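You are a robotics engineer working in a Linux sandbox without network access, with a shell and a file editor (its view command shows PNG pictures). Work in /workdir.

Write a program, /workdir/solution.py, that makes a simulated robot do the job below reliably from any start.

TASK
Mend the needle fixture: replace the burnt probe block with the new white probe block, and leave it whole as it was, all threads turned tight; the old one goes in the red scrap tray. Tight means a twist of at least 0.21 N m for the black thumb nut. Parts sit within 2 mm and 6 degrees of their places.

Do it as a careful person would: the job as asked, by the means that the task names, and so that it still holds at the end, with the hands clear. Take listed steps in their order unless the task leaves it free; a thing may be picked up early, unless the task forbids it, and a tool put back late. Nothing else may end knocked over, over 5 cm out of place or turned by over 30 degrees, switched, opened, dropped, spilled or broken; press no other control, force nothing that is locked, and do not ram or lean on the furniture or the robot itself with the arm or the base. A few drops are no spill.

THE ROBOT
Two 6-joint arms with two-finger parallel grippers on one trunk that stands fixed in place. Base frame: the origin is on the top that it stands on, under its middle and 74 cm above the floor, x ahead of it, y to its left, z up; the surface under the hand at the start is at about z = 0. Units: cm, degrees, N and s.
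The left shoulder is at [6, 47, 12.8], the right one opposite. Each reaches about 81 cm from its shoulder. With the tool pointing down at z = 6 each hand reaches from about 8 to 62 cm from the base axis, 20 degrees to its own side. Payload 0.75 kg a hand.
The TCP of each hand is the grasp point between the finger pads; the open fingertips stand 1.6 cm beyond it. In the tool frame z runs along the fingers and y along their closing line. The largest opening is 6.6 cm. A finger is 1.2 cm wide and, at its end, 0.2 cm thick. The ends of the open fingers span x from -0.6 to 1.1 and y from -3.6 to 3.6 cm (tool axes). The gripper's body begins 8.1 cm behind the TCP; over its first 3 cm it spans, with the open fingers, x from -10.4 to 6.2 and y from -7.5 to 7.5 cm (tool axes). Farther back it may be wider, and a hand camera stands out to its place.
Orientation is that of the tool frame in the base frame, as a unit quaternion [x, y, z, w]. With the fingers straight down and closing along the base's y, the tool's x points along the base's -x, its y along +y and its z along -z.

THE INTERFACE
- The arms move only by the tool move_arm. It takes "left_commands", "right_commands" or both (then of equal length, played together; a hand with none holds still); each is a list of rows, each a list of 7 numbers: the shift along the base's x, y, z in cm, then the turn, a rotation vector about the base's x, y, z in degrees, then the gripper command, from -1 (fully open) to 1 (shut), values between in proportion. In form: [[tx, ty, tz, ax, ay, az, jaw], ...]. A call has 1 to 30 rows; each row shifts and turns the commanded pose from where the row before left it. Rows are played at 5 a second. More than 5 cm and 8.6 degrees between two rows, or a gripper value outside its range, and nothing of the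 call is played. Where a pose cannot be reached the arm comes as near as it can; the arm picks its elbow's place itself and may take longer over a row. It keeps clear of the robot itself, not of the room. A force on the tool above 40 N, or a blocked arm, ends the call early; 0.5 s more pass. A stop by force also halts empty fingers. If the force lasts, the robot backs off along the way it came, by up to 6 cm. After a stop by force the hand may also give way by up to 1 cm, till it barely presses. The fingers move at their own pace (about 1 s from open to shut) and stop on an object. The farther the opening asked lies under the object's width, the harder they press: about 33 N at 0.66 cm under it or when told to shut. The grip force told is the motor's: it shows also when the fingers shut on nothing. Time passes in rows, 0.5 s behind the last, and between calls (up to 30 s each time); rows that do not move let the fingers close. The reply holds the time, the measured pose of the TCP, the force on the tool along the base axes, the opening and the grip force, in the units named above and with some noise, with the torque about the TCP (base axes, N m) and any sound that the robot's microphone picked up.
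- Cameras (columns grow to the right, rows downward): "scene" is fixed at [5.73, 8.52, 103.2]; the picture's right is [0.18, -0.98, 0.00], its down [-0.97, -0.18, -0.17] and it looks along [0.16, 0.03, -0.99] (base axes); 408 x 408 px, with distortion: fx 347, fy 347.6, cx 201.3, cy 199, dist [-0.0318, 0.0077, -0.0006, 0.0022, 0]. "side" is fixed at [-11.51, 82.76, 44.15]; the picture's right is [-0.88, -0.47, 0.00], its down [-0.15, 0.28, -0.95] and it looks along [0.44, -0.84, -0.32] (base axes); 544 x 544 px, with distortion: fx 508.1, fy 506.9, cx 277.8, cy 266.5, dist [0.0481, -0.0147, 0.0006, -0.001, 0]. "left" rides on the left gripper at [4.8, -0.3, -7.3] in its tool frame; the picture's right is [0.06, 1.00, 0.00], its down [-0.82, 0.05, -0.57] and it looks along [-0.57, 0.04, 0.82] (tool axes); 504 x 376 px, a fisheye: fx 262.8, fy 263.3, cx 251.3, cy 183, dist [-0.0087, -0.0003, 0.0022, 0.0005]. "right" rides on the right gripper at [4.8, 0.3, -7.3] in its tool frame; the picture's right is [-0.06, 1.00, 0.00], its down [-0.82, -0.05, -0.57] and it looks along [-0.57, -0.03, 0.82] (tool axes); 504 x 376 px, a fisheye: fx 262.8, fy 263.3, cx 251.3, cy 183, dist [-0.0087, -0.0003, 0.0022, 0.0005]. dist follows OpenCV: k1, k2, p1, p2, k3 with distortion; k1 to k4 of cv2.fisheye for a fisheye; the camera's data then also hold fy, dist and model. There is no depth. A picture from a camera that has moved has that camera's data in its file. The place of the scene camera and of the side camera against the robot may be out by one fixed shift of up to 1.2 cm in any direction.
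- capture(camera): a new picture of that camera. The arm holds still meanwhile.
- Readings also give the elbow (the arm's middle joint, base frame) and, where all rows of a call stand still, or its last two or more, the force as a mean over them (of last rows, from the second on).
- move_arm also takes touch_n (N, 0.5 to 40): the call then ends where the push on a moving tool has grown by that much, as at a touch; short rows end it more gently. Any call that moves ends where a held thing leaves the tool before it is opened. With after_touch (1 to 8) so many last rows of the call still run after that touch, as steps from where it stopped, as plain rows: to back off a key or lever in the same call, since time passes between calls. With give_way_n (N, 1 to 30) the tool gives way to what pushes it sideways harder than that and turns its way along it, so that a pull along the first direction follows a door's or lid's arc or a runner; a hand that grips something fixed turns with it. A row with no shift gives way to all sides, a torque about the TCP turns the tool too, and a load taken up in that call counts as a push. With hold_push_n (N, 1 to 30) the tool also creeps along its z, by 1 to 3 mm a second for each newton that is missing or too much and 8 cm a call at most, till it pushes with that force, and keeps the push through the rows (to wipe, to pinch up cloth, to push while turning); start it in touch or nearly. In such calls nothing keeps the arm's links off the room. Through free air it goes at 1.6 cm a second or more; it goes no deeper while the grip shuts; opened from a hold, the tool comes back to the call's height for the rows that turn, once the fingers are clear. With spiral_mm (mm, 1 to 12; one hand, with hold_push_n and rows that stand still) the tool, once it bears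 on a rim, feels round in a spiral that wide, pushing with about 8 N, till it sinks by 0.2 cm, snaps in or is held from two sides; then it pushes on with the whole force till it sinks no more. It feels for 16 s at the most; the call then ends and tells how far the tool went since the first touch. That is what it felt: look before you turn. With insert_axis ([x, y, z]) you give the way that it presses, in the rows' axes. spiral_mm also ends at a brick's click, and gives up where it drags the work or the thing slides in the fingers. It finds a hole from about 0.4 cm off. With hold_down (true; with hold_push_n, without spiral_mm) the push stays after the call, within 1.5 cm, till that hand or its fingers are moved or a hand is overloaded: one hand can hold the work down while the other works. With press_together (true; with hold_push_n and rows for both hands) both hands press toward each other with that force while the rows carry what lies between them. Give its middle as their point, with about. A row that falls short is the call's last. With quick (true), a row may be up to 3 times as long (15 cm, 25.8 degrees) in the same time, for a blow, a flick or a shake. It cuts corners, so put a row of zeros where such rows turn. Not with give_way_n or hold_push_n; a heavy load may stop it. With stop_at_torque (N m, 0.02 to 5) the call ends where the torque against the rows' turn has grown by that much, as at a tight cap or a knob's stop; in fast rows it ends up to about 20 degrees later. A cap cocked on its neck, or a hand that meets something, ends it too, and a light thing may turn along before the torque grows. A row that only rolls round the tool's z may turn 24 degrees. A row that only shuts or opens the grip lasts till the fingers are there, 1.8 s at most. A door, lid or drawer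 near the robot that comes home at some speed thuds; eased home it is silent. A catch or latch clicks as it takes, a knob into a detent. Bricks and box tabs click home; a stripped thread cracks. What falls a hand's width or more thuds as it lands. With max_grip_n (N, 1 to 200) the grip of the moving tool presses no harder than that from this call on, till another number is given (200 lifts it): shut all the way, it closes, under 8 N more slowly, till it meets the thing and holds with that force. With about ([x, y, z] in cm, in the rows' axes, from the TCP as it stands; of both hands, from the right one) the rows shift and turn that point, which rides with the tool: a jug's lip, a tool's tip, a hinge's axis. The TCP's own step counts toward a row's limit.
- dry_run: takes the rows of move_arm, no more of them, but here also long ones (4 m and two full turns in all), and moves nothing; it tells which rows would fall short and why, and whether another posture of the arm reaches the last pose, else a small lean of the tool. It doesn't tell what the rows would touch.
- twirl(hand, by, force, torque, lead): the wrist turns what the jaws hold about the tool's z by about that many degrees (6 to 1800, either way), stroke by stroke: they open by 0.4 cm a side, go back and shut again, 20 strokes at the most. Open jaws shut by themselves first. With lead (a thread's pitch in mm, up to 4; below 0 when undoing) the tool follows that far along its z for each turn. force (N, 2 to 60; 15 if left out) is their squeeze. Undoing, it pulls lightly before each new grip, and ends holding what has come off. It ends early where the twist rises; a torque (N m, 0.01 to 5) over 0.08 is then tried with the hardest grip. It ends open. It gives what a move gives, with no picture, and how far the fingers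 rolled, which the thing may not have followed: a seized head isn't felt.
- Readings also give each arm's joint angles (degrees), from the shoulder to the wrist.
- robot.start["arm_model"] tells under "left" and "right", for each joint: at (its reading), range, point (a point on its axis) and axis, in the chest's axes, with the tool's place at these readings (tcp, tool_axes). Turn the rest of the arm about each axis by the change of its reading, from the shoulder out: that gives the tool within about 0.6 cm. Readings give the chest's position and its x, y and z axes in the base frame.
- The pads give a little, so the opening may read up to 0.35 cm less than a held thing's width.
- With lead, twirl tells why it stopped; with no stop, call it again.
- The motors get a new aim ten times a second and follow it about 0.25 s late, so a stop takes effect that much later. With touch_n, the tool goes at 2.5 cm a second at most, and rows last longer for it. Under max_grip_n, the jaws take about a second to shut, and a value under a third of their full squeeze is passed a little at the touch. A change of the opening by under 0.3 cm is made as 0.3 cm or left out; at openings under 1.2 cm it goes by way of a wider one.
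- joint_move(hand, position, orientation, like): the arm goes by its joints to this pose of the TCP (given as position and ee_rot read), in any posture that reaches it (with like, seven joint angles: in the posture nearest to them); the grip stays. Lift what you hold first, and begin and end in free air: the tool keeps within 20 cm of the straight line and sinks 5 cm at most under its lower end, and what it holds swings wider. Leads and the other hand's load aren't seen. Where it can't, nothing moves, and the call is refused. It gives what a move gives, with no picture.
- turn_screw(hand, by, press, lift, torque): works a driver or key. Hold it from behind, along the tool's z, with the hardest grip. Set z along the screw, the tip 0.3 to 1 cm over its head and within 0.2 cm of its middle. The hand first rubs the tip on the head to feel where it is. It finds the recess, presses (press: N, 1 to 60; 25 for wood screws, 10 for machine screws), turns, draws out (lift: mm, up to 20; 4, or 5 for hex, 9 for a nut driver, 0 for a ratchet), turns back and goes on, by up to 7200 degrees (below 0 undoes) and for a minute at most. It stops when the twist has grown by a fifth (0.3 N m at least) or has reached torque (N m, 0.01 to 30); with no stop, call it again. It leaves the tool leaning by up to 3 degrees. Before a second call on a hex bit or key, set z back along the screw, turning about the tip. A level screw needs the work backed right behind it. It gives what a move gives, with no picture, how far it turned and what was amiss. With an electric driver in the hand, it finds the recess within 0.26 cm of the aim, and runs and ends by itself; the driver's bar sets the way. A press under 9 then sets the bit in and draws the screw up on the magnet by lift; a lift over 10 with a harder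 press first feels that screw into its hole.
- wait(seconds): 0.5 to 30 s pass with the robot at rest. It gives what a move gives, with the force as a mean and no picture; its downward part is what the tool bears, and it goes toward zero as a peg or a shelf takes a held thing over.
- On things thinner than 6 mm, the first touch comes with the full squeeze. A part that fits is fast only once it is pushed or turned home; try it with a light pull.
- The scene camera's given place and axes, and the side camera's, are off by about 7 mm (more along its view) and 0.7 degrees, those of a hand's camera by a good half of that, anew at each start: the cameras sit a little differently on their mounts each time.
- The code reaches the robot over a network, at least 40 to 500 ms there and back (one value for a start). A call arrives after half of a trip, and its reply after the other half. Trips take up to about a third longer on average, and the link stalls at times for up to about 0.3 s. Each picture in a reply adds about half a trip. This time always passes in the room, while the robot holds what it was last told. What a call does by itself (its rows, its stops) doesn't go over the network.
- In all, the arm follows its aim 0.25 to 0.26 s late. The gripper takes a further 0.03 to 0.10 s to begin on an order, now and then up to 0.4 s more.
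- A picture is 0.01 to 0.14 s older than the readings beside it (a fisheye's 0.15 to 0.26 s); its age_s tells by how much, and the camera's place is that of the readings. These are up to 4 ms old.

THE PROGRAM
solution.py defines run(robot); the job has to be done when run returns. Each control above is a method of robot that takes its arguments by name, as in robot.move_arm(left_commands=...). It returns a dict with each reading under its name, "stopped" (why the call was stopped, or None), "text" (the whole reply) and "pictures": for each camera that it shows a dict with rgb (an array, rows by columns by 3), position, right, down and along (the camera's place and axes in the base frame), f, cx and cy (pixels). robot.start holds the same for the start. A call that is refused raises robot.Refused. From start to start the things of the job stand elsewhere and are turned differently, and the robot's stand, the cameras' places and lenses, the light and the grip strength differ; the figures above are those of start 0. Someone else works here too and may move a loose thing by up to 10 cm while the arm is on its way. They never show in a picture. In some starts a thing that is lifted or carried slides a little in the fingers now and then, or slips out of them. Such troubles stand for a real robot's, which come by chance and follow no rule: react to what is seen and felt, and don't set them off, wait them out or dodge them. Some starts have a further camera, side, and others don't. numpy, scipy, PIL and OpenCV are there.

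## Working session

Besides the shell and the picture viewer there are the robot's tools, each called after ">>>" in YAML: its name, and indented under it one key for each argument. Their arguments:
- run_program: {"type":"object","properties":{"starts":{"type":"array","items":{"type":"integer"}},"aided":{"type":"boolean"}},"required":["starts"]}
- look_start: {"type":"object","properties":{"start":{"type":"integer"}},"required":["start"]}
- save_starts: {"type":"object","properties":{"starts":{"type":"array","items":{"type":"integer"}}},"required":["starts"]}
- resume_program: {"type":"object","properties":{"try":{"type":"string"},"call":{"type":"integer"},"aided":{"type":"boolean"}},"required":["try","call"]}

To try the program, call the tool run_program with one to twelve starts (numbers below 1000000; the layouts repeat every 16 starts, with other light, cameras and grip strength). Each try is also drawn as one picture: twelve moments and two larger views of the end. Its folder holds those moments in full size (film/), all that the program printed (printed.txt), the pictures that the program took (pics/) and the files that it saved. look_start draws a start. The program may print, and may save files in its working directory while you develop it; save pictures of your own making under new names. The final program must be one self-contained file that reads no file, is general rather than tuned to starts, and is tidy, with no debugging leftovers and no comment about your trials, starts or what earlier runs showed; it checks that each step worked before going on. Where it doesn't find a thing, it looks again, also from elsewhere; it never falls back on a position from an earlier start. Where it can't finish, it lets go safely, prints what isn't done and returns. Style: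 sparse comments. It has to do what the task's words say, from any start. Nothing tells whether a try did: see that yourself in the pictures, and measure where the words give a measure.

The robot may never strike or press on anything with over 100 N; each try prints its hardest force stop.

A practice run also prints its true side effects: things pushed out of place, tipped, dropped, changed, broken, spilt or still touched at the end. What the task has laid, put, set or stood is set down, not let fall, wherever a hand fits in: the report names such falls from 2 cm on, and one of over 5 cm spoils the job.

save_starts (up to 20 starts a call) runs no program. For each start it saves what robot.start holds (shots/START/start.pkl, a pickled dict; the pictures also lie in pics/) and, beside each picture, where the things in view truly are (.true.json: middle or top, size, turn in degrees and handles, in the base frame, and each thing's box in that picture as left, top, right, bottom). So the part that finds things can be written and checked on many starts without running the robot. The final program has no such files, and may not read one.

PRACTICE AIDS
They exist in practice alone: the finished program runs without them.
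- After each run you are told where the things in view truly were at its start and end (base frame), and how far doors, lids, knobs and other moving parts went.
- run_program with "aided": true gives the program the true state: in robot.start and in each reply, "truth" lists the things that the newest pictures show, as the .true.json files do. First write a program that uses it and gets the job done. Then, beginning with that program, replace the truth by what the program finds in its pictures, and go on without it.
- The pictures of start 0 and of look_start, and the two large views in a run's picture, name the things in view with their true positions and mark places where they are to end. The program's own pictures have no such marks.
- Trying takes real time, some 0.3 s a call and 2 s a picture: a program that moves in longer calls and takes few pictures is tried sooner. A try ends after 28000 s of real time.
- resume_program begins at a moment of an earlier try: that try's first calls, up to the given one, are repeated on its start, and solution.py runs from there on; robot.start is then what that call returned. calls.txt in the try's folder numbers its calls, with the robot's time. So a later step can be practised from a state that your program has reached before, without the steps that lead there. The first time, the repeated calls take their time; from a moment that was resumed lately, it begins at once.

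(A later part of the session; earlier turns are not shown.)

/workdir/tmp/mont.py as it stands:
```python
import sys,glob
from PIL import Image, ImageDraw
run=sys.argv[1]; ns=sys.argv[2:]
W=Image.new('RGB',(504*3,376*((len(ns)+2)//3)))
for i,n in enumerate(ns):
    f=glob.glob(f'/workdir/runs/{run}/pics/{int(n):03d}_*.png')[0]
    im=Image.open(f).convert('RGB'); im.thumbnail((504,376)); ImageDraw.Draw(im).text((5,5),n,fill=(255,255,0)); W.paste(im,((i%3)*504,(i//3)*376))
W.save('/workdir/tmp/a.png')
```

```bash
cd /workdir && cat dev/parts.py dev/find.py
```

```text
# the ends of three edges of a finger, in the tool frame with the jaws shut
FINGER = np.array([[0.598, -0.007, 1.662], [-0.305, -0.006, 1.614], [-0.162, 0.011, 1.510],
                   [-2.433, 0.643, -4.751], [0.879, 0.247, 1.585], [1.778, 2.191, -2.902]])
STUD_X, STUD_TOP = 8.8, 7.0
BASE_TOP, POCKET_FLOOR = 3.0, 1.8
PLATE_HEIGHT, BLOCK_HEIGHT, NUT_HEIGHT, NUT_RADIUS, BORE = 2.6, 2.7, 1.5, 1.46, 0.425
NUT_SEAT = BASE_TOP + PLATE_HEIGHT
# the strip of the plate between its windows and its edge
RAIL_Y, RAIL_WIDTH = 1.85, 1.6


def finger_shape(width):
    s = Shape()
    for k in (-1, 1):
        W = (FINGER + [0, width / 2, 0]) * [1, k, 1]
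        s.line(W[0], W[1], k * Y, np.zeros(3), DARK, pitch=0.08, trim=0.12)
        s.line(W[2], W[3], k * Y, np.zeros(3), DARK, pitch=0.15)
        s.line(W[4], W[5], -X, np.zeros(3), DARK, pitch=0.12)
    return s


def finger_mask(view, T, width):
    mask = np.zeros(view.rgb.shape[:2], np.uint8)
    root = [[-3.3, 0.9, -7], [-1, 8, -7], [2.5, 9, -5], [2.3, 2.4, -3.4]]
    outline = np.vstack([FINGER[[0, 1, 3]], root, FINGER[[5, 4]]])
    for k in (-1, 1):
        pts = (outline + [0, width / 2, 0]) * [1, k, 1]
        P = np.vstack([np.linspace(a, b, 12) for a, b in zip(pts, np.roll(pts, -1, 0))])
        cv2.fillPoly(mask, [np.round(view.project(apply(T, P))).astype(np.int32)], 1)
    return cv2.dilate(mask, np.ones((7, 7), np.uint8))


def add_plate(s, z, bores=(-1, 1)):
    top, under = z + PLATE_HEIGHT, z + 1.7
    s.frame(0, 0, top, 10, 2.7, GREEN, crease=ANY)
    s.uprights(0, 0, z, top, 10, 2.7, GREEN)
    for x in (-5, 0, 5):
        s.frame(x, 0, top, 1.54, 0.99, LIGHT, hole=True)
    for k in bores:
        s.ring(k * STUD_X, 0, top, BORE, DARK, count=16)
    for k in (-1, 1):
        s.line([k * 10, -2.7, z], [k * 10, 2.7, z], Z, k * X, GREEN)
        s.line([-7.6, k * 2.7, under], [7.6, k * 2.7, under], Z, k * Y, GREEN)
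        for j in (-1, 1):
            s.line([j * 7.6, k * 2.7, z], [j * 10, k * 2.7, z], Z, k * Y, GREEN)
        s.box(k * STUD_X, 0, z, top, 1.2, 2.7)
    s.box(0, 0, under, top, 10, 2.7)
    return s


def nut_shape():
    s = Shape()
    s.ring(0, 0, NUT_HEIGHT, NUT_RADIUS, DARK, -1, count=48)
    s.ring(0, 0, 0.54, NUT_RADIUS, DARK, 1, count=48)
    s.ring(0, 0, NUT_HEIGHT, BORE, DARK, count=20)
    s.box(0, 0, 0.55, NUT_HEIGHT, 1.0, 1.0)
    return s


def block_shape():
    s = Shape()
    s.frame(0, 0, BLOCK_HEIGHT, 1.8, 1.3, ANY, crease=ANY, pitch=0.15)
    s.uprights(0, 0, 0, BLOCK_HEIGHT, 1.8, 1.3, ANY, pitch=0.2)
    s.belt(0, 0, 0, 1.8, 1.3, Z, ANY, pitch=0.15)
    s.box(0, 0, 0, BLOCK_HEIGHT, 1.8, 1.3)
    s.box(0, 0, BLOCK_HEIGHT, 4.1, 1.4, 0.75)
    return s


def tray_shape():
    s = Shape()
    for n, t, h, w in ((X, Y, 6.5, 5), (Y, X, 5, 6.5)):
        for out in (-n, n):
            rim, foot, wall = h * out + 2.8 * Z, (h - 0.2) * out, out - 0.07 * Z
            s.line(rim - w * t, rim + w * t, -out, Z, RED, hidden=wall, trim=1)
            s.line(foot - w * t, foot + w * t, Z, wall, RED, trim=1.2)
    return s


def fixture_shape(plate, loose=False):
    """The fixture with or without its plate; a loose plate only hides things."""
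    s = Shape()
    s.frame(0, 0, BASE_TOP, 11, 5.2, ANY)
    s.belt(0, 0, POCKET_FLOOR, 11, 5.2, -Z, BLUE, 0.1)
    s.belt(0, 0, 0, 11, 5.2, Z, BLUE, 0.1, weight=0.3)
    s.frame(0, -4.18, BASE_TOP, 4.57, 0.53, YELLOW)
    s.box(0, 0, 0, BASE_TOP, 11, 5.2)
    for k in (-1, 1):
        for j in (-1, 1):
            s.ring(k * 9.98, j * 4.29, 3.28, 0.12, DARK, count=8)
        if plate:
            s.box(k * STUD_X, 0, NUT_SEAT + 0.3, 8.0, 1.3, 1.3)
        else:
            s.frame(k * 5, 0, 4.49, 1.8, 1.3, YELLOW if k > 0 else BLUE, crease=ANY)
            s.box(k * 5, 0, BASE_TOP, 4.49, 1.8, 1.3)
            s.box(k * 5, 0, 4.5, 5.9, 1.3, 0.75)
            s.box(k * STUD_X, 0, BASE_TOP, STUD_TOP, 0.3, 0.3)
    if not plate:
        s.box(0, 0, BASE_TOP, 4.5, 1.8, 1.3)
        s.box(0, 0, 4.5, 5.9, 1.3, 0.75)
    elif loose:
        s.box(0, 0, BASE_TOP, NUT_SEAT, 10.15, 2.85)
    else:
        add_plate(s, BASE_TOP, ())
    return s
CELL = 0.25


def colours(view, uv):
    """Log colour against the table's."""
    log = np.log(view.soft + 12)
    grey = (np.ptp(log, axis=2) < 0.4) & (log[..., 1] > 4.2)
    return view.sample(uv, log) - np.median(log[grey] if grey.any() else log[0], axis=0)


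def chart(view, eye, centre, half, z, mask=None):
    """The plane at height z seen from above: its colours, where it is in sight, and its points."""
    steps = np.arange(-half, half + CELL / 2, CELL)
    P = np.stack(np.meshgrid(centre[0] + steps, centre[1] + steps, [z], indexing='xy'), -1)[:, :, 0]
    Q = apply(inv(eye), P)
    uv = view.project(Q)
    seen = view.inside(uv, 1) & (Q[..., 2] > 1)
    if mask is not None:
        seen &= view.sample(uv, mask) == 0
    return colours(view, uv), seen, P


def ramp(x, low, high):
    return np.clip((x - low) / (high - low), 0, 1)


def green(c):
    return ramp(np.minimum(c[..., 1] - c[..., 0], c[..., 1] - c[..., 2]), 0.03, 0.1)


def red(c):
    return ramp(c[..., 0] - c[..., 1], 0.5, 0.9)


def yellow(c):
    return ramp(c[..., :2].min(-1) - c[..., 2], 0.4, 0.9)


def blue(c):
    return ramp(c[..., 2] - c[..., 0], 0.4, 0.9)


def cream(c):
    return ramp(c[..., :2].min(-1) - c[..., 2], 0.03, 0.2) * ramp(c[..., 1], -0.7, -0.4) * (1 - red(c))


def dark(c):
    return ramp(-c[..., 1], 0.2, 0.6) * (1 - red(c))


def brown(c):
    return ramp(c[..., 0] - c[..., 2], 0.15, 0.45) * ramp(-c[..., 1], -0.2, 0.1) * (1 - red(c))


def black(c):
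    return ramp(-c.max(-1), 0.2, 0.7)


def unlike_table(c):
    return np.maximum(ramp(np.abs(c.mean(-1) + 0.08), 0.25, 0.6), ramp(np.ptp(c, axis=-1), 0.1, 0.25))


def stencil(boxes, yaw, reach):
    """Mean over the first box, less the ones that follow; a box is x, y and its half sizes."""
    steps = np.arange(-round(reach / CELL), round(reach / CELL) + 1) * CELL
    P = np.stack(np.meshgrid(steps, steps), -1) @ rot([0, 0, yaw])[:2, :2]
    inside = [np.all(np.abs(P - b[:2]) <= b[2:], -1) for b in np.array(boxes, float)]
    k = (inside[0] & ~np.any(inside[1:], 0)).astype(np.float32)
    return k / k.sum()


def search(view, eye, pattern, centre, radius, mask=None, keep=3):
    """Likely poses of a thing on the table, best first, each with its score."""
    height, reach, yaws, terms = pattern
    c, seen, P = chart(view, eye, centre, radius + reach, height, mask)
    maps = [np.where(seen, tint(c), 0.2).astype(np.float32) for gain, tint, _ in terms]
    scores = np.array([sum(gain * cv2.filter2D(m, -1, stencil(boxes, yaw, reach))
                           for m, (gain, _, boxes) in zip(maps, terms)) for yaw in yaws])
    best = scores.max(0).astype(np.float32)
    best[np.linalg.norm(P[..., :2] - centre[:2], axis=-1) > radius] = -1
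    tops = np.argwhere((best == cv2.dilate(best, np.ones((15, 15)))) & (best > 0.25))
    tops = sorted(map(tuple, tops), key=lambda i: -best[i])[:keep]
    return [(flat(*P[i][:2], 0, yaws[scores[(slice(None),) + i].argmax()]), best[i]) for i in tops]


class BareTable:
    """Where a picture shows the bare table top."""

    def __init__(self, view, eye):
        c, seen, P = chart(view, eye, (25, 0), 50, 0)
        c = cv2.GaussianBlur(c, (0, 0), 1.5)
        slope = np.hypot(*(np.abs(np.gradient(c, CELL, axis=a)).max(-1) for a in (0, 1)))
        plain = seen & (slope < 0.13) & (np.abs(c.mean(-1) + 0.15) < 0.4) & (np.ptp(c, axis=-1) < 0.15)
        disc = cv2.getStructuringElement(cv2.MORPH_ELLIPSE, (11, 11))
        labels = cv2.connectedComponents(cv2.morphologyEx(plain.astype(np.uint8), cv2.MORPH_OPEN, disc))[1]
        bare = (labels > 0) & (np.bincount(labels.ravel())[labels] * CELL ** 2 > 300)
        self.depth, self.corner = CELL * cv2.distanceTransform(bare.astype(np.uint8), cv2.DIST_L2, 3), P[0, 0, :2]

    def margin(self, points):
        """How far the points lie inside the bare ground."""
        i = np.clip(np.round((points[..., :2] - self.corner) / CELL).astype(int), 0, len(self.depth) - 1)
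        return self.depth[i[..., 1], i[..., 0]]

    def around(self, p, radius):
        a = turns(360, 10)
        return (self.margin(p[:2] + radius * np.c_[np.cos(a), np.sin(a)]) > 0).mean()


def turns(span, step):
    return np.radians(np.arange(0, span, step))


# a pattern is its height, its reach, the turns to try, and terms of gain, tint and stencil
WINDOWS = [(x, 0, 1.6, 1.1) for x in (-5, 0, 5)]
PLATE_TERMS = [(1, green, [(0, 0, 10, 2.7)] + WINDOWS), (-0.5, green, [(0, 0, 12, 4.7), (0, 0, 10.3, 3)])]
SHUT_PATTERN = 5.3, 13, turns(360, 4), PLATE_TERMS + [(0.5, yellow, [(0, -4.8, 5, 2)])]
OPEN_PATTERN = 4.0, 9, turns(360, 6), [(0.5, blue, [(-5, 0, 1.8, 1.3)]), (0.5, yellow, [(5, 0, 1.8, 1.3)]),
                                       (0.8, yellow, [(0, -4.2, 4.6, 1.2)])]
PLATE_PATTERN = 2.6, 13, turns(180, 4), PLATE_TERMS
TRAY_PATTERN = 2.4, 10.5, turns(180, 6), [(1, red, [(0, 0, 6.5, 5)]), (-0.5, red, [(0, 0, 8, 6.5), (0, 0, 6.5, 5)])]
AROUND = [(0, 0, 4.5, 4.5), (0, 0, 3, 3)]
WHITE_PATTERN = 2.7, 5, [0], [(1, cream, [(0, 0, 1.3, 1.3)]), (-1, cream, AROUND), (-0.4, unlike_table, AROUND)]
BURNT_PATTERN = 2.4, 5, [0], [(0.7, dark, [(0, 0, 1.4, 1.4)]), (0.6, brown, [(0, 0, 2, 2)]),
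                              (-0.5, unlike_table, AROUND)]
SCRAP_PATTERN = 2.8, 3, [0], [(1, dark, [(0, 0, 1.3, 1.3)])]
NUT_PATTERN = 1.4, 4, [0], [(1, black, [(0, 0, 1.1, 1.1)]), (-0.7, unlike_table, [(0, 0, 3, 3), (0, 0, 2, 2)])]
```

```bash
cd /workdir && ls runs/073_start352/pics | grep png | sort -n | head -60 | tr '\n' ' '; echo; awk '$1>=150 && $1<=200' runs/073_start352/calls.txt | tr '\n' ';'
```

```text
000_left.png 000_right.png 000_scene.png 000_side.png 004_scene.png 007_right.png 009_right.png 013_left.png 016_left.png 018_scene.png 020_left.png 024_left.png 027_left.png 028_left.png 035_left.png 044_left.png 052_left.png 063_left.png 071_left.png 079_left.png 086_left.png 094_left.png 095_scene.png 099_left.png 108_left.png 111_left.png 113_left.png 114_left.png 122_left.png 130_left.png 138_left.png 146_left.png 154_left.png 163_left.png 169_left.png 177_left.png 178_scene.png 181_left.png 190_left.png 193_left.png 195_left.png 198_left.png 209_left.png 210_scene.png 212_left.png 221_left.png 225_left.png 227_left.png 231_left.png 237_left.png 238_scene.png 243_left.png 245_left.png 249_left.png 251_scene.png 253_left.png 255_left.png 257_left.png 259_left.png 262_right.png 
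150 272.0 s move_arm;151 272.0 s capture;152 273.4 s move_arm;153 274.8 s move_arm;154 275.9 s move_arm;155 277.9 s move_arm;156 279.1 s move_arm;157 280.3 s move_arm;158 281.5 s move_arm;159 281.6 s capture;160 283.1 s move_arm;161 287.1 s move_arm;162 287.1 s capture;163 289.1 s move_arm;164 289.1 s capture;165 290.7 s move_arm;166 290.7 s capture;167 292.1 s move_arm;168 293.2 s move_arm;169 294.4 s move_arm;170 296.1 s move_arm;171 297.4 s move_arm;172 298.8 s move_arm;173 300.1 s move_arm;174 301.3 s move_arm;175 302.5 s move_arm;176 303.9 s move_arm;177 303.9 s capture;178 304.1 s capture;179 308.9 s move_arm;180 308.9 s capture;181 310.2 s move_arm;182 311.6 s move_arm;183 312.9 s move_arm;184 314.5 s move_arm;185 315.7 s move_arm;186 316.8 s move_arm;187 318.0 s move_arm;188 319.2 s move_arm;189 319.2 s capture;190 320.6 s move_arm;191 324.1 s move_arm;192 324.2 s capture;193 326.3 s move_arm;194 326.4 s capture;195 327.6 s move_arm;196 328.8 s move_arm;197 330.0 s move_arm;198 330.0 s capture;199 331.3 s move_arm;200 332.7 s move_arm;
```

```bash
cd /workdir && python3 tmp/mont.py 073_start352 231 237 243 245 249 253 255 257 259; awk '$1>=200 && $1<=220' runs/073_start352/calls.txt | tr '\n' ';'
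```

```text
200 332.7 s move_arm;201 334.0 s move_arm;202 335.2 s move_arm;203 336.4 s move_arm;204 336.4 s capture;205 336.6 s capture;206 339.1 s move_arm;207 340.6 s move_arm;208 341.8 s move_arm;209 343.4 s move_arm;210 343.4 s capture;211 347.7 s move_arm;212 347.7 s capture;213 354.8 s move_arm;214 356.1 s move_arm;215 356.2 s capture;216 361.9 s move_arm;217 362.0 s capture;218 365.7 s move_arm;219 365.8 s capture;220 368.2 s move_arm;
```

View /workdir/tmp/a.png

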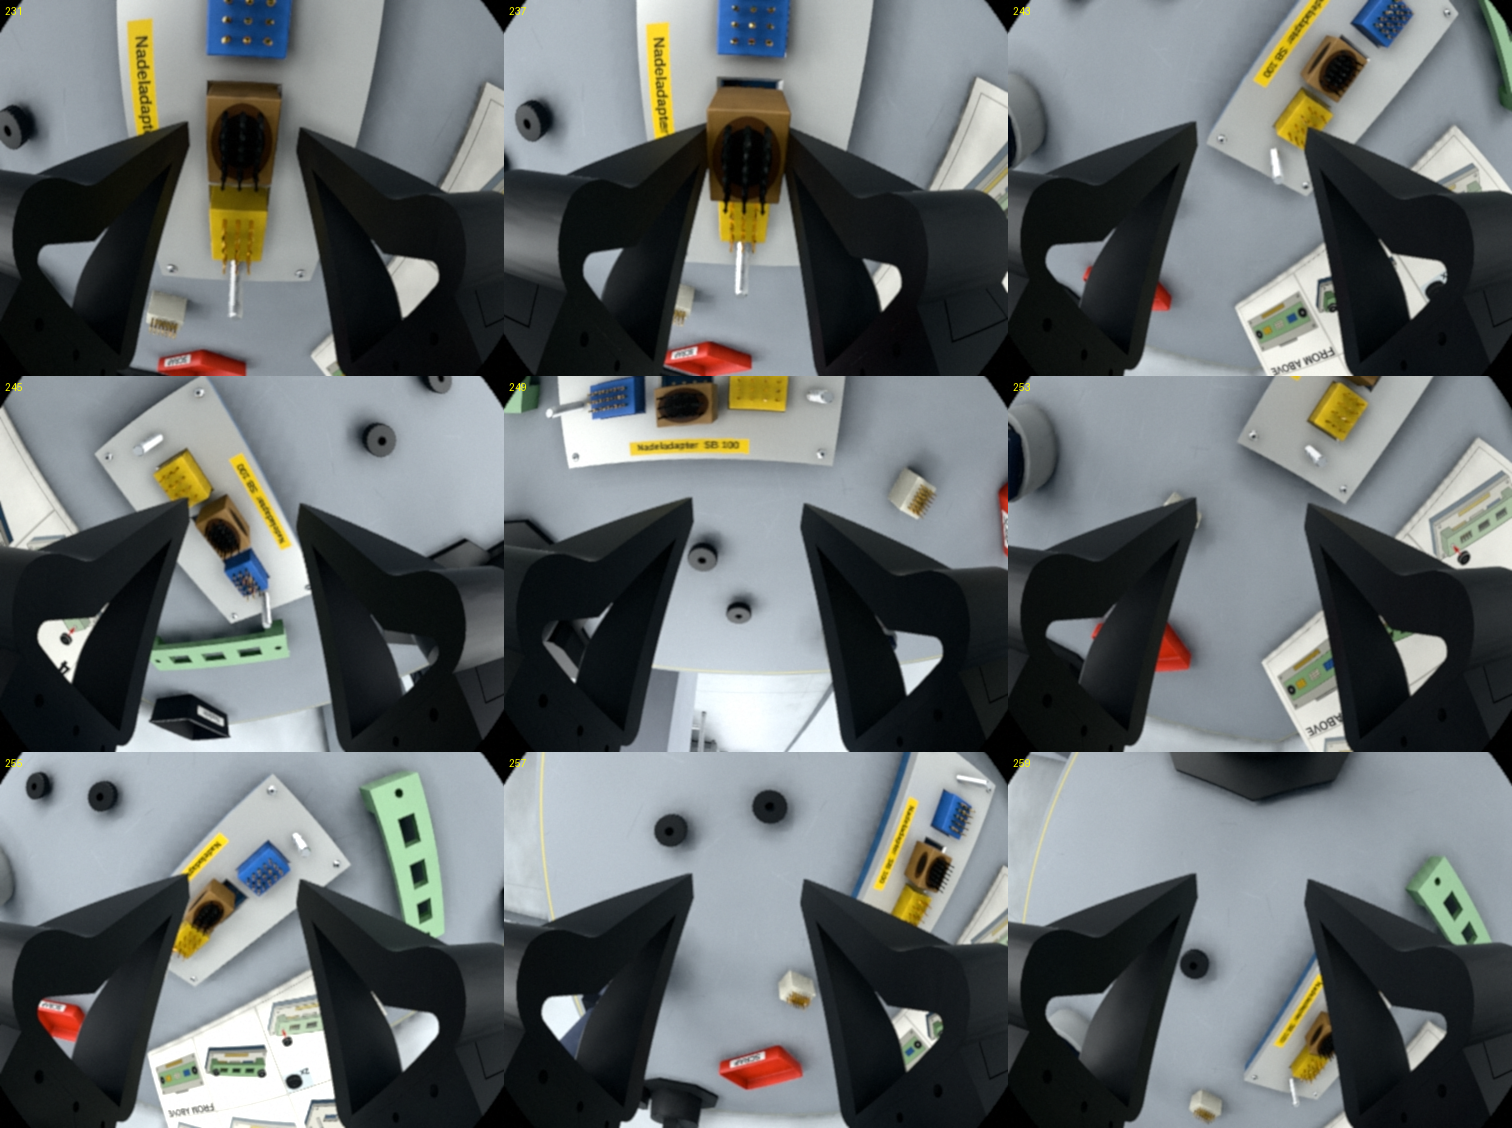

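```bash
cd /workdir && cat dev/main.py; cat dev/ex.py | head -80
```

```text
RESUME = None
AIDED = True
DROPS = False
CROWD = False
SLIPS = None
def slips(job, r):
    rng = np.random.default_rng(int(abs(r.start['right_position'][0] * 1000 + r.start['left_position'][1] * 77777)))
    names = SLIPS
    plan = {n: int(rng.integers(*names[n])) for n in names}
    plain = Arm.follow
    step = [None]
    for name in ('unscrew', 'remove_plate', 'scrap_old', 'fit_new', 'fit_plate', 'screw_on'):
        def wrap_(name):
            f = getattr(Job, name)
            def g(self, *a):
                step[0] = name
                return f(self, *a)
            setattr(Job, name, g)
        wrap_(name)
    def follow(self, path, *a, **o):
        if self.held and step[0] in plan:
            plan[step[0]] -= 1
            if plan[step[0]] < 0:
                del plan[step[0]]
                plain(self, path[:int(rng.integers(1, len(path) + 1))])
                held, self.held = self.held, None
                note('DROPPED', held.name, self.pose)
                self.grip(self.width + 0.9)
                if self.pose[2, 3] - held.hold < 8: self.move(raised(self.pose, 4))
                self.grip(0)
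                self.held = held
                truth(self)
                raise Snag('test slip')
        return plain(self, path, *a, **o)
    Arm.follow = follow
def crowd(job, r):
    global turns
    rng = np.random.default_rng(int(abs(r.start['right_position'][0] * 1000 + r.start['left_position'][1] * 77777)))
    orig = turns
    def shove(self, part):
        global turns
        arm = self.nearest(self.fixture)
        self.take(part, arm); self.put(self.free_spot(part, [arm]))
        turns = lambda a, b: orig(360, 180) if (a, b) == (360, 90) else orig(a, b)
        part.turn = np.pi / 2
        try: self.pick(part)
        finally: turns = orig
        g = rng.choice([0.4, 0.7, 1.0, 1.4]); x = rng.uniform(-7, 7)
        spots = [self.fixture @ flat(x, k * (6.5 + g), 0, a) for k in (-1, 1) for a in (0, np.pi)]
        spot = min(spots, key=lambda T: np.linalg.norm(T[:2, 3]) + abs(arm.roll(T @ inv(arm.in_hand))))
        note('CROWD', part.name, g, spot)
        self.put(spot)
        self.park()
    todo = {'old', 'new'}
    a, b = Job.scrap_old, Job.fit_new
    def scrap_old(self):
        if 'old' in todo:
            todo.remove('old'); self.take_out(self.old, 2.7); shove(self, self.old)
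        a(self)
    def fit_new(self):
        if 'new' in todo:
            todo.remove('new'); shove(self, self.new)
        b(self)
    Job.scrap_old, Job.fit_new = scrap_old, fit_new
COCK = False
def cock(job, r):
    rng = np.random.default_rng(int(abs(r.start['right_position'][0] * 1000 + r.start['left_position'][1] * 77777)))
    def drop(self, part, rise, off):
        arm = self.arm
        d = rng.uniform(-1, 1, 2) * off
        arm.settle(self.fixture @ flat(d[0], d[1], 0, 0) @ inv(self.fixture) @ self.seat_goal(part, rise), 0.1, 0.2, 1, 3)
        arm.held = None
        note('DROPPED', part.name, d, arm.pose)
        arm.grip(arm.width + 0.9); arm.move(raised(arm.pose, 4)); arm.grip(0)
        arm.held = part
        truth(arm)
        raise Snag('test slip')
    todo = {job.nuts[0], job.old, job.new, 'nut on'}
    a, b = Job.lift_out, Job.insert
    def lift_out(self, part, by):
        a(self, part, by)
        if part in todo and part is not self.new:
            todo.remove(part); drop(self, part, 2.0 if part.round else 2.4, 0.1 if part.round else 0.7)
    def insert(self, part, entry, rest):
        key = 'nut on' if part.round else part
        if key in todo:
            todo.remove(key); drop(self, part, 2.0 if part.round else 2.4, 0.1 if part.round else 0.7)
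        b(self, part, entry, rest)
    Job.lift_out, Job.insert = lift_out, insert
def drops(job, r):
    rng = np.random.default_rng(int(abs(r.start['right_position'][0] * 1000 + r.start['left_position'][1] * 77777)))
    left = [2]
    plain = Job.insert
    def insert(self, part, entry, rest):
        if part is self.plate and left[0]:
            left[0] -= 1
            d = rng.uniform(-1, 1, 3) * [1.5, 6, 0.2] * (1 if left[0] else 0.2)
            self.travel(self.fixture @ flat(d[0], d[1], 0, d[2]) @ inv(self.fixture) @ self.seat_goal(part, 5))
            self.arm.grip(6.6); self.arm.grip(6.6); self.arm.move(raised(self.arm.pose, 4)); self.arm.grip(0)
            note('DROPPED', d)
            raise Snag('test drop')
        return plain(self, part, entry, rest)
    Job.insert = insert
HUG = False
def hug(job, r):
    rng = np.random.default_rng(int(abs(r.start['right_position'][0] * 1000 + r.start['left_position'][1] * 77777)))
    a = Job.fit_plate
    todo = [1]
    def fit_plate(self):
        if todo:
            todo.pop()
            part, arm = self.plate, self.nearest(self.fixture)
            self.bring_near(part, arm); self.use(arm)
            g = Job.grasp
            best = None
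            for _ in range(400):
                a_, gp, x = rng.choice([0, 0.25, -0.25, 0.1]), rng.choice([0.15, 0.3, 0.5]), rng.uniform(-10, 10)
                k = rng.choice([-1, 1])
                for y in np.arange(7.5, 14, 0.05):
                    T = self.fixture @ flat(x, k * y, 0, a_)
                    P = apply(T, [[u, v, 0] for u in np.arange(-10, 10.1, 0.2) for v in (-2.7, 2.7)])
                    if room(P, self.obstacles(part)[2:4]) > gp: break
                mid = room(apply(T, [[u, v, 0] for u in (-1, 0, 1) for v in (-2.7, 2.7)]), self.obstacles(part)[2:4])
                if T[0, 3] < self.fixture[0, 3] and room(P, self.obstacles(part)[:2] + self.obstacles(part)[4:]) > 0.8 and mid < 0.8 and arm.reaches(T[:3, 3] + 8 * Z):
                    best = T, k; break
            if best:
                T, k = best
                if abs(wrap(yaw_of(T) - yaw_of(part.pose))) > 1.57: T, k = T @ flat(0, 0, 0, np.pi), -k
                def only(self, arm, part):
                    gr = Part.gripped
                    Part.gripped = lambda s, t, _: gr(s, t, k * RAIL_Y)
                    try: o = g(self, arm, part)
                    finally: Part.gripped = gr
                    return o[0], k * RAIL_Y, RAIL_WIDTH + 1.2, o[3]
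                Job.grasp = only
                try: self.pick(part)
                finally: Job.grasp = g
                note('HUG', gp, mid, T, arm.width)
                self.put(T)
                self.park(); part.aside = 0.0
            else: note('HUG none')
        a(self)
    Job.fit_plate = fit_plate
STALE = 0
def stale(job, r):
    rng = np.random.default_rng(int(abs(r.start['right_position'][0] * 1000 + r.start['left_position'][1] * 77777)))
    mode = 1 + int(rng.integers(2)); print('stale mode', mode)
    plain, done = Job.free_spot, set()
    def free_spot(self, part, arms):
        lying = [n for n in self.nuts if n.state == 'lying']
        if not lying: return plain(self, part, arms)
        nut = lying[-1]
        if mode == 2 and part not in done and (part is not self.plate or nut.pose[0, 3] < 24 and np.hypot(*nut.pose[:2, 3]) > 20):
            done.add(part)
            T = flat(*(nut.pose[:2, 3] + rng.uniform(-1.5, 1.5, 2)), 0, yaw_of(self.arm.pose @ self.arm.in_hand))
            if self.arm.gets_to(T[:3, 3]) and room(apply(T, part.outline()), self.obstacles(nut)) > 1.5:
                print('forced', part.name); return T
        nut.state = 'lost'
        try: T = plain(self, part, arms)
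        finally: nut.state = 'lying'
        print(part.name, 'spot', T[:2, 3], 'gap to unknown nut', round(float(outside(nut.pose[:3, 3], (T, *part.size))[0]) - 1.5, 1))
        return T
    Job.free_spot = free_spot
INTRAY = 0
def intray(job, r):
    plain, done = Job.free_spot, set()
    def free_spot(self, part, arms):
        if part is not self.plate and part not in done and self.arm.gets_to(self.tray[:3, 3]) and self.old.state != 'scrapped':
            done.add(part); print('forced into tray', part.name)
            return flat(*self.tray[:2, 3], 0, yaw_of(self.arm.pose @ self.arm.in_hand))
        return plain(self, part, arms)
    Job.free_spot = free_spot
WASH = False
STOP = 99
def wash(job, r):
    rng = np.random.default_rng(int(abs(r.start['right_position'][0] * 1000 + r.start['left_position'][1] * 77777)))
    level_ = rng.choice([225, 245, 280, 330, 380])
    plain = r.capture
    def capture(camera):
        out = plain(camera=camera)
        if camera == 'scene':
            a = np.asarray(out['pictures']['scene']['rgb'], float)
            out['pictures']['scene']['rgb'] = np.clip(a * level_ / np.median(a), 0, 255).astype(np.uint8)
        return out
    r.capture = capture
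    print('wash', level_)
def run(robot):
    r = LINK[0] = Log(robot)
    try:
        first = 0
        if RESUME:
            job, first, r.before = r.restore('/workdir/runs/' + RESUME + '.pkl')
            s0 = r.start; r.start = pickle.load(open(f'/workdir/shots/0/start.pkl', 'rb')); fresh = Job(r); r.start = s0
            for a, b in zip(job.parts, fresh.parts):
                for k, v in vars(b).items():
                    if k not in ('pose', 'turn', 'state', 'measured', 'home') or not hasattr(a, k): setattr(a, k, v)
            for a in job.arms: a.barred = []
            for k, v in vars(fresh).items():
                if not hasattr(job, k): setattr(job, k, v)
            r.start = dict(r.start, truth=[]) if AIDED else r.start
        else:
            job = Job(r)
        if DROPS: drops(job, r)
        if CROWD: crowd(job, r)
        if COCK: cock(job, r)
        if HUG: hug(job, r)
        if WASH: wash(job, r)
        if INTRAY: intray(job, r)
        if STALE: stale(job, r)
        if NEAR: near(job, r)
        if SLIPS: slips(job, r)
        for i, (name, step, *args) in list(enumerate(job.steps()))[first:STOP]:
            note('=====', name)
            if not job.attempt(step, *args):
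                print('NOT DONE', name); job.withdraw(); return
            r.mark(str(i + 1), (job, i + 1, r.before + len(r.log) - 1))
        print('elbow', min(o['right_elbow'][1] for _, _, o in r.log if 'right_elbow' in o), max(o['left_elbow'][1] for _, _, o in r.log if 'left_elbow' in o))
        job.withdraw(); print('ALL DONE', job.new.pose[:2, 3].round(1), job.tray[:2, 3].round(1), job.fixture[:2, 3].round(1))
    finally:
        r.save()
np.set_printoptions(precision=2, suppress=True, linewidth=200)
LINK = [None]
NOTES = []
def say(*a):
    NOTES.append(' '.join(map(str, a)))
def dg(g):
    return np.r_[g[:3], np.degrees(g[3:])]
def note(*a):
    def f(x):
        if isinstance(x, np.ndarray) and x.shape == (4, 4): return str(np.r_[x[:3, 3], np.degrees(yaw_of(x)), lean(x)])
        return f'{x:.2f}' if isinstance(x, (float, np.floating)) else str(x)
    r = LINK[0]
    say(f'[{r.before + len(r.log) - 1} {r.last["time_s"]:.0f}]', *map(f, a))
def truth(a, names=('black thumb nut', 'green guide plate', 'burnt probe block', 'white probe block', 'needle fixture')):
    if 'truth' not in a.link.start: return
    o = a.link.capture(camera=a.hand)
    say('      truth', ' '.join(f"{t['name'][:5]}{t['centre']}{t['yaw']:.0f}/{t['tilt']}" for t in o.get('truth', []) if t['name'] in names and 'centre' in t))
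def MARK(job, name):
    pass

NEAR = 0
def near(job, r):
    rng = np.random.default_rng(int(abs(r.start['right_position'][0] * 1000 + r.start['left_position'][1] * 77777)))
    def shove(self, part, arm):
        self.bring_near(part, arm); self.use(arm)
        if arm.held: self.put(self.free_spot(part, [arm]))
        g = Job.grasp
        def only(self, arm, part):
            turn = min(turns(360, 30 if part.round else 90), key=lambda t: abs(arm.roll(part.pose @ downward([0, 0, 0], t))))
            t = part.gripped(turn, 0, 0.55)
            return turn, 0, 0.55, t.gape() + 0.5, part.pose @ t.hand_pose()
        if arm.distance(part.pose[:3, 3]) > 42 or np.hypot(*part.pose[:2, 3]) < 24 or room(part.pose[None, :3, 3], self.obstacles(part)) < 14 or part.pose[0, 3] > 28:
            self.pick(part)
            cands = [flat(x, arm.side * y, 0, 0) for x in np.arange(16, 27, 2.) for y in np.arange(22, 42, 2.)]
            T = max((T for T in cands if 27 < arm.distance(T[:3, 3]) < 36), key=lambda T: room(T[None, :3, 3], self.obstacles(part)))
            self.put(flat(*T[:2, 3], 0, arm.bearing(T[:3, 3]) - part.turn))
        Job.grasp = only
        try: self.pick(part)
        finally: Job.grasp = g
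        for _ in range(200):
            d, b = rng.uniform(14, 18) if rng.random() < 0.7 else rng.uniform(18, 23), -arm.side * np.radians(rng.uniform(20, 100))
            T = flat(*(arm.shoulder + d * np.array([np.cos(b), np.sin(b)])), 0, b + rng.uniform(-0.78, 0.78) - part.turn)
            if room(apply(T @ part.hand_pose(), hand_points(5)), self.obstacles(part)) > 2 and room(T[None, :3, 3], self.obstacles(part)) > 4: break
        print('near', part.name, arm.hand, round(d, 1), round(np.degrees(b)), round(np.degrees(arm.roll(T @ part.hand_pose()))))
        self.put(T)
        truth(arm)
        self.park()
        part.slant, part.measured = 0.0, False
        part.pose = flat(*(7 * np.array([np.cos(b), np.sin(b)])), 0, 0) @ T
        if rng.random() < 0.4: part.state, part.pose = 'lost', None; print('forgotten')
        note('SHOVED', T)
    todo = {'new', 'nut'}
    a, b_ = Job.fetch_new, Job.screw_on
    def fetch_new(self):
        if 'new' in todo:
            todo.remove('new'); shove(self, self.new, self.arms[1])
        a(self)
    def screw_on(self, nut):
        if 'nut' in todo:
            todo.remove('nut'); shove(self, nut, self.nearest(nut.pose))
        b_(self, nut)
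    Job.fetch_new, Job.screw_on = fetch_new, screw_on
```

```bash
cd /workdir && cat dev/base.py; cat dev/vis.py; sed -n 1,200p dev/kin.py | grep -n "^def \|^class " 
```

```text
import pickle, time, copy
import numpy as np
from scipy.spatial.transform import Rotation as Rot

class Log:
    def __init__(s, robot):
        s.r = robot; s.start = robot.start; s.Refused = robot.Refused; s.log = [('start', {}, robot.start)]; s.last = robot.start
    def __getattr__(s, name):
        def f(**k):
            try:
                out = getattr(s.r, name)(**k)
            except s.Refused as e:
                print('REFUSED', name, e); raise
            s.log.append((name, k, out))
            if 'left_position' in out: s.last = out
            return out
        return f
    def save(s):
        pickle.dump(s.log, open('log.pkl', 'wb')); open('notes.txt', 'w').write('\n'.join(NOTES) + '\n')

    def mark(s, name, state):
        import copyreg, io
        f = io.BytesIO(); p = pickle.Pickler(f); p.persistent_id = lambda o: 'link' if o is s else (o.__name__ if isinstance(o, (type, type(thing))) and globals().get(o.__name__) is o else None)
        p.dump(state); open(f'mark_{name}.pkl', 'wb').write(f.getvalue())
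        say('MARK', name, 'call', s.before + len(s.log) - 1)
    def restore(s, path):
        u = pickle.Unpickler(open(path, 'rb')); u.persistent_load = lambda i: s if i == 'link' else globals()[i]
        return u.load()
    before = 0

def thing(o, name):
    return [t for t in o['truth'] if t['name'] == name and 'centre' in t]
class View:
    """A picture with its lens."""

    def __init__(self, pic):
        self.rgb = np.asarray(pic['rgb'], np.float32)
        self.soft = cv2.GaussianBlur(self.rgb, (0, 0), 0.6)
        self.f = np.array([pic['f'], pic.get('fy', pic['f'])])
        self.c = np.array([pic['cx'], pic['cy']])
        self.k = np.r_[pic.get('dist', []), np.zeros(5)]
        self.fisheye = pic.get('model') == 'fisheye'
        axes = np.array([pic['right'], pic['down'], pic['along']]).T
        self.given = pose_of(Rot.from_matrix(axes).as_matrix(), pic['position'])
        self.size = np.array(self.rgb.shape[1::-1])

    def project(self, P):
        xy, z, k = P[..., :2], P[..., 2], self.k
        if self.fisheye:
            r = np.maximum(np.linalg.norm(xy, axis=-1), 1e-9)
            a = np.arctan2(r, z)
            s = a * a
            uv = xy * (a * (1 + s * (k[0] + s * (k[1] + s * (k[2] + s * k[3])))) / r)[..., None]
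        else:
            x, y = np.moveaxis(np.clip(xy / np.maximum(z, 1e-3)[..., None], -1.5, 1.5), -1, 0)
            s = x * x + y * y
            g = 1 + s * (k[0] + s * (k[1] + s * k[4]))
            uv = np.stack([x * g + 2 * k[2] * x * y + k[3] * (s + 2 * x * x),
                           y * g + 2 * k[3] * x * y + k[2] * (s + 2 * y * y)], -1)
        return uv * self.f + self.c

    def inside(self, uv, margin=3):
        ok = np.all((uv > margin) & (uv < self.size - 1 - margin), -1)
        if self.fisheye:
            ok &= np.linalg.norm(uv - self.c, axis=-1) < 1.0 * self.f[0]
        return ok

    def sample(self, uv, image=None):
        image = self.soft if image is None else image
        m = uv.reshape(-1, uv.shape[-2], 2).astype(np.float32)
        out = cv2.remap(image, m, None, cv2.INTER_CUBIC, borderMode=cv2.BORDER_REPLICATE)
        return out.reshape(uv.shape[:-1] + image.shape[2:])


# the way the colour changes on stepping onto a face; ANY takes every step
STEPS = np.array([[0, 0, 0], [-1, 2, -1], [1, 1, -2], [-1, 0, 1], [-1, -1, -1], [1, 1, 1], [2, -1, -1]], float)
STEPS[1:] /= np.linalg.norm(STEPS[1:], axis=1)[:, None]
ANY, GREEN, YELLOW, BLUE, DARK, LIGHT, RED = range(7)
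X, Y, Z = np.eye(3)


class Shape:
    """Points on the edges of a part, and the boxes that hide what lies behind it."""

    def __init__(self):
        self.rows, self.boxes = [], []

    def points(self, P, T, inward, face, kind, hidden=None, weight=1.0):
        """`face` must look at the camera and `hidden` away from it for the edge to count."""
        n = len(P)
        cols = [P, T, inward, face, np.zeros(3) if hidden is None else hidden, [kind], [weight]]
        self.rows.append(np.hstack([np.broadcast_to(c, (n, np.shape(c)[-1])) for c in cols]))

    def line(self, a, b, inward, face, kind, hidden=None, weight=1.0, pitch=0.3, trim=0.15):
        a, b = np.array(a, float), np.array(b, float)
        length = np.linalg.norm(b - a)
        s = np.linspace(trim, length - trim, max(2, int(round(length / pitch))))
        self.points(a + s[:, None] * (b - a) / length, (b - a) / length, inward, face, kind, hidden, weight)

    def frame(self, x, y, z, half_x, half_y, kind, hole=False, crease=None, **more):
        for n, t, h, w in ((X, Y, half_x, half_y), (Y, X, half_y, half_x)):
            for s in (-1, 1):
                mid = np.array([x, y, z]) + s * h * n
                out = -s * n if hole else s * n
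                ends = mid - w * t, mid + w * t
                if crease is None:
                    self.line(*ends, -out, Z, kind, **more)
                else:
                    self.line(*ends, -out, Z, kind, hidden=out, **more)
                    self.line(*ends, -out, out - 0.15 * Z, crease, **dict(more, weight=0.5))

    def belt(self, x, y, z, half_x, half_y, inward, kind, slant=0.0, **more):
        for n, t, h, w in ((X, Y, half_x, half_y), (Y, X, half_y, half_x)):
            for s in (-1, 1):
                mid = np.array([x, y, z]) + s * h * n
                self.line(mid - w * t, mid + w * t, inward, s * n - slant * Z, kind, **more)

    def uprights(self, x, y, z0, z1, half_x, half_y, kind, **more):
        for sx in (-1, 1):
            for sy in (-1, 1):
                ends = [[x + sx * half_x, y + sy * half_y, z] for z in (z0, z1)]
                self.line(*ends, -sy * Y, sx * X, kind, hidden=sy * Y, **more)
                self.line(*ends, -sx * X, sy * Y, kind, hidden=sx * X, **more)

    def ring(self, x, y, z, radius, kind, side=0, count=32, weight=1.0):
        """A level circle: side 1 counts where the wall is seen, -1 where it isn't."""
        a = np.arange(count) * 2 * np.pi / count
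        out = np.c_[np.cos(a), np.sin(a), 0 * a]
        self.points([x, y, z] + radius * out, np.cross(Z, out), Z if side > 0 else -out,
                    out if side > 0 else Z, kind, out if side < 0 else None, weight)

    def box(self, x, y, z0, z1, half_x, half_y):
        self.boxes.append((np.array([x - half_x, y - half_y, z0]), np.array([x + half_x, y + half_y, z1])))

    def table(self):
        return np.vstack(self.rows)


def shaded(P, eye, boxes, pad=-0.03):
    """Which points have one of the boxes between them and the eye."""
    out = np.zeros(len(P), bool)
    d = eye - P
    d = np.where(np.abs(d) < 1e-9, 1e-9, d)
    for lo, hi in boxes:
        a, b = (lo - pad - P) / d, (hi + pad - P) / d
        near, far = np.minimum(a, b).max(1), np.maximum(a, b).min(1)
        out |= (far > np.maximum(near, 0)) & (near < 1)
    return out


def seen_edges(view, shape, T, mask=None, others=()):
    """The edge points in sight with the part at T (camera frame): rows, pixels and inward normals."""
    E = shape.table()
    eye = inv(T)[:3, 3]
    ray = eye - E[:, :3]
    ray /= np.linalg.norm(ray, axis=1)[:, None]
    front = (ray * E[:, 9:12]).sum(1)
    E = E[(front >= 0) & ((ray * E[:, 12:15]).sum(1) <= 0)]
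    E = E[~shaded(E[:, :3], eye, shape.boxes)]
    for other, pose in others:
        E = E[~shaded(apply(inv(pose) @ T, E[:, :3]), inv(pose)[:3, 3], other.boxes, 0.12)]
    uv = view.project(apply(T, E[:, :3]))
    ok = view.inside(uv)
    if mask is not None:
        at = np.clip(np.round(uv).astype(int), 0, view.size - 1)
        ok &= mask[at[:, 1], at[:, 0]] == 0
    E, uv = E[ok], uv[ok]
    t = view.project(apply(T, E[:, :3] + 0.01 * E[:, 3:6])) - uv
    n = np.c_[-t[:, 1], t[:, 0]] / np.maximum(np.linalg.norm(t, axis=1), 1e-9)[:, None]
    side = ((view.project(apply(T, E[:, :3] + 0.01 * E[:, 6:9])) - uv) * n).sum(1)
    return E, uv, n * np.where(side < 0, -1, 1)[:, None]


def find_steps(view, E, uv, n, reach):
    """Offset along the normal and strength of the likeliest colour step at each edge point."""
    s = np.arange(-reach - 1, reach + 1.01, 0.5)
    t = np.c_[n[:, 1], -n[:, 0]]
    line = uv[:, None] + s[None, :, None] * n[:, None]
    profile = sum(view.sample(line + k * t[:, None]) for k in (-1.2, 0, 1.2)) / 3
    slope, s = profile[:, 2:] - profile[:, :-2], s[1:-1]
    kind = E[:, 15].astype(int)
    size = np.linalg.norm(slope, axis=2)
    signed = np.einsum('nsc,nc->ns', slope, STEPS[kind])
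    g = np.where(kind[:, None] == ANY, size, signed)
    peak = (g[:, 1:-1] >= g[:, :-2]) & (g[:, 1:-1] > g[:, 2:])
    score = peak * np.sqrt(np.maximum(g[:, 1:-1], 0)) * np.exp(-0.5 * (s[1:-1] / reach) ** 2)
    i, r = score.argmax(1) + 1, np.arange(len(E))
    strength = np.where(score.max(1) > 0, g[r, i], 0)
    j = np.clip(i[:, None] + np.arange(-2, 3), 1, len(s) - 2)
    j = j[r, size[r[:, None], j].argmax(1)]
    crest = (size[r, j] >= size[r, j - 1]) & (size[r, j] >= size[r, j + 1])
    a, b, c = (np.where(crest, size[r, j + k], g[r, i + k]) for k in (-1, 0, 1))
    part = np.clip(0.5 * (a - c) / np.minimum(a - 2 * b + c, -1e-6), -0.5, 0.5)
    return s[np.where(crest, j, i)] + 0.5 * part, strength


def nudge(d, pivot):
    R = rot(d[3:])
    return pose_of(R, d[:3] + pivot - R @ pivot)


def edge_slopes(view, T, P, n, pivot):
    """How far the points move along their normals as the part shifts and turns about the pivot."""
    Q = apply(T, P)
    uv = view.project(Q)
    g = np.stack([((view.project(Q + 1e-3 * a) - uv) * n).sum(1) for a in T[:3, :3].T], 1) / 1e-3
    return np.c_[g, np.cross(P - pivot, g)]


def fit(view, shape, T0, sigma, mask=None, others=(), reaches=(8, 5, 3, 2, 2), pivot=(0, 0, 0), start=None):
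    """Pose of a part in the camera frame, from its edges; sigma says how far it may lie from T0."""
    pivot, prior = np.array(pivot, float), np.diag(1 / np.square(sigma))
    T = T0 if start is None else start
    share, count, H = 0, 0, prior
    for reach in reaches:
        E, uv, n = seen_edges(view, shape, T, mask, others)
        if len(E) < 8:
            return Fit(T, 0, 0, prior)
        offset, strength = find_steps(view, E, uv, n, reach)
        goal = uv + offset[:, None] * n
        trust = E[:, 16] * np.clip((strength - 2) / 6, 0, 1)
        for scale in np.maximum(0.5, reach * np.array([0.6, 0.4, 0.25, 0.2])):
            miss = ((goal - view.project(apply(T, E[:, :3]))) * n).sum(1)
            w = trust / (1 + (miss / scale) ** 2) ** 2 / (2 * scale) ** 2
            J = edge_slopes(view, T, E[:, :3], n, pivot)
            D = inv(T0) @ T
            off = np.r_[apply(D, pivot) - pivot, rotvec(D[:3, :3])]
            H = J.T @ (w[:, None] * J) + prior
            T = T @ nudge(np.linalg.solve(H, J.T @ (w * miss) - prior @ off), pivot)
        good = (np.abs(miss) < 1) & (strength > 3)
        share, count = E[good, 16].sum() / E[:, 16].sum(), int(good.sum())
    return Fit(T, share, count, H)


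class Fit:
    def __init__(self, pose, share, count, info):
        self.pose, self.share, self.count = pose, share, count
        self.spread = np.sqrt(np.diag(np.linalg.inv(info)))


def best_shifts(view, shape, T, mask=None, others=(), reach=30, keep=3):
    """Poses like T, moved across the view to where the part's edges meet colour steps."""
    E, uv, n = seen_edges(view, shape, T, mask, others)
    if len(E) < 8:
        return [T]
    blur = cv2.GaussianBlur(view.rgb, (0, 0), 2.0)
    gx, gy = (cv2.Sobel(blur, cv2.CV_32F, *d) / 8 for d in ((1, 0), (0, 1)))
    E, uv, n = (a[::max(1, len(E) // 200)] for a in (E, uv, n))
    Q = apply(T, E[:, :3])
    depth = np.median(np.linalg.norm(Q, axis=1))
    steps = np.arange(-reach, reach + 1, 2.0) * depth / view.f[0]
    shifts = np.stack(np.meshgrid(steps, steps, [0], indexing='ij'), -1).reshape(-1, 3) @ T[:3, :3].T
    at = view.project(Q[None] + shifts[:, None])
    slope = view.sample(at, gx) * n[:, :1] + view.sample(at, gy) * n[:, 1:]
    kind = E[:, 15].astype(int)
    g = np.where(kind == ANY, 0.3 * np.linalg.norm(slope, axis=2), (slope * STEPS[kind]).sum(2))
    score = (np.tanh(g / 4) * view.inside(at)).sum(1).reshape(len(steps), -1).astype(np.float32)
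    tops = np.flatnonzero(score == cv2.dilate(score, np.ones((5, 5))))
    tops = tops[np.argsort(-score.ravel()[tops])][:keep]
    return [pose_of(T[:3, :3], T[:3, 3] + shifts[i]) for i in tops]


def locate(view, shape, T0, sigma, mask=None, others=(), reach=30, pivot=(0, 0, 0)):
    starts = best_shifts(view, shape, T0, mask, others, reach)
    fits = [fit(view, shape, T0, sigma, mask, others, pivot=pivot, start=s) for s in starts + [T0]]
    return max(fits, key=lambda f: f.count * f.share)
1:def pose_of(R, p):
7:def inv(T):
11:def rot(v):
15:def rotvec(R):
19:def apply(T, P):
23:def gap(A, B):
27:def flat(x, y, z, yaw):
31:def downward(p, yaw):
35:def yaw_of(T):
39:def heading(T):
43:def wrap(a):
47:def lean(T):
51:def level(T):
55:def raised(T, by):
59:def backed(T, by):
63:def stepped(path):
73:class Chain:
```

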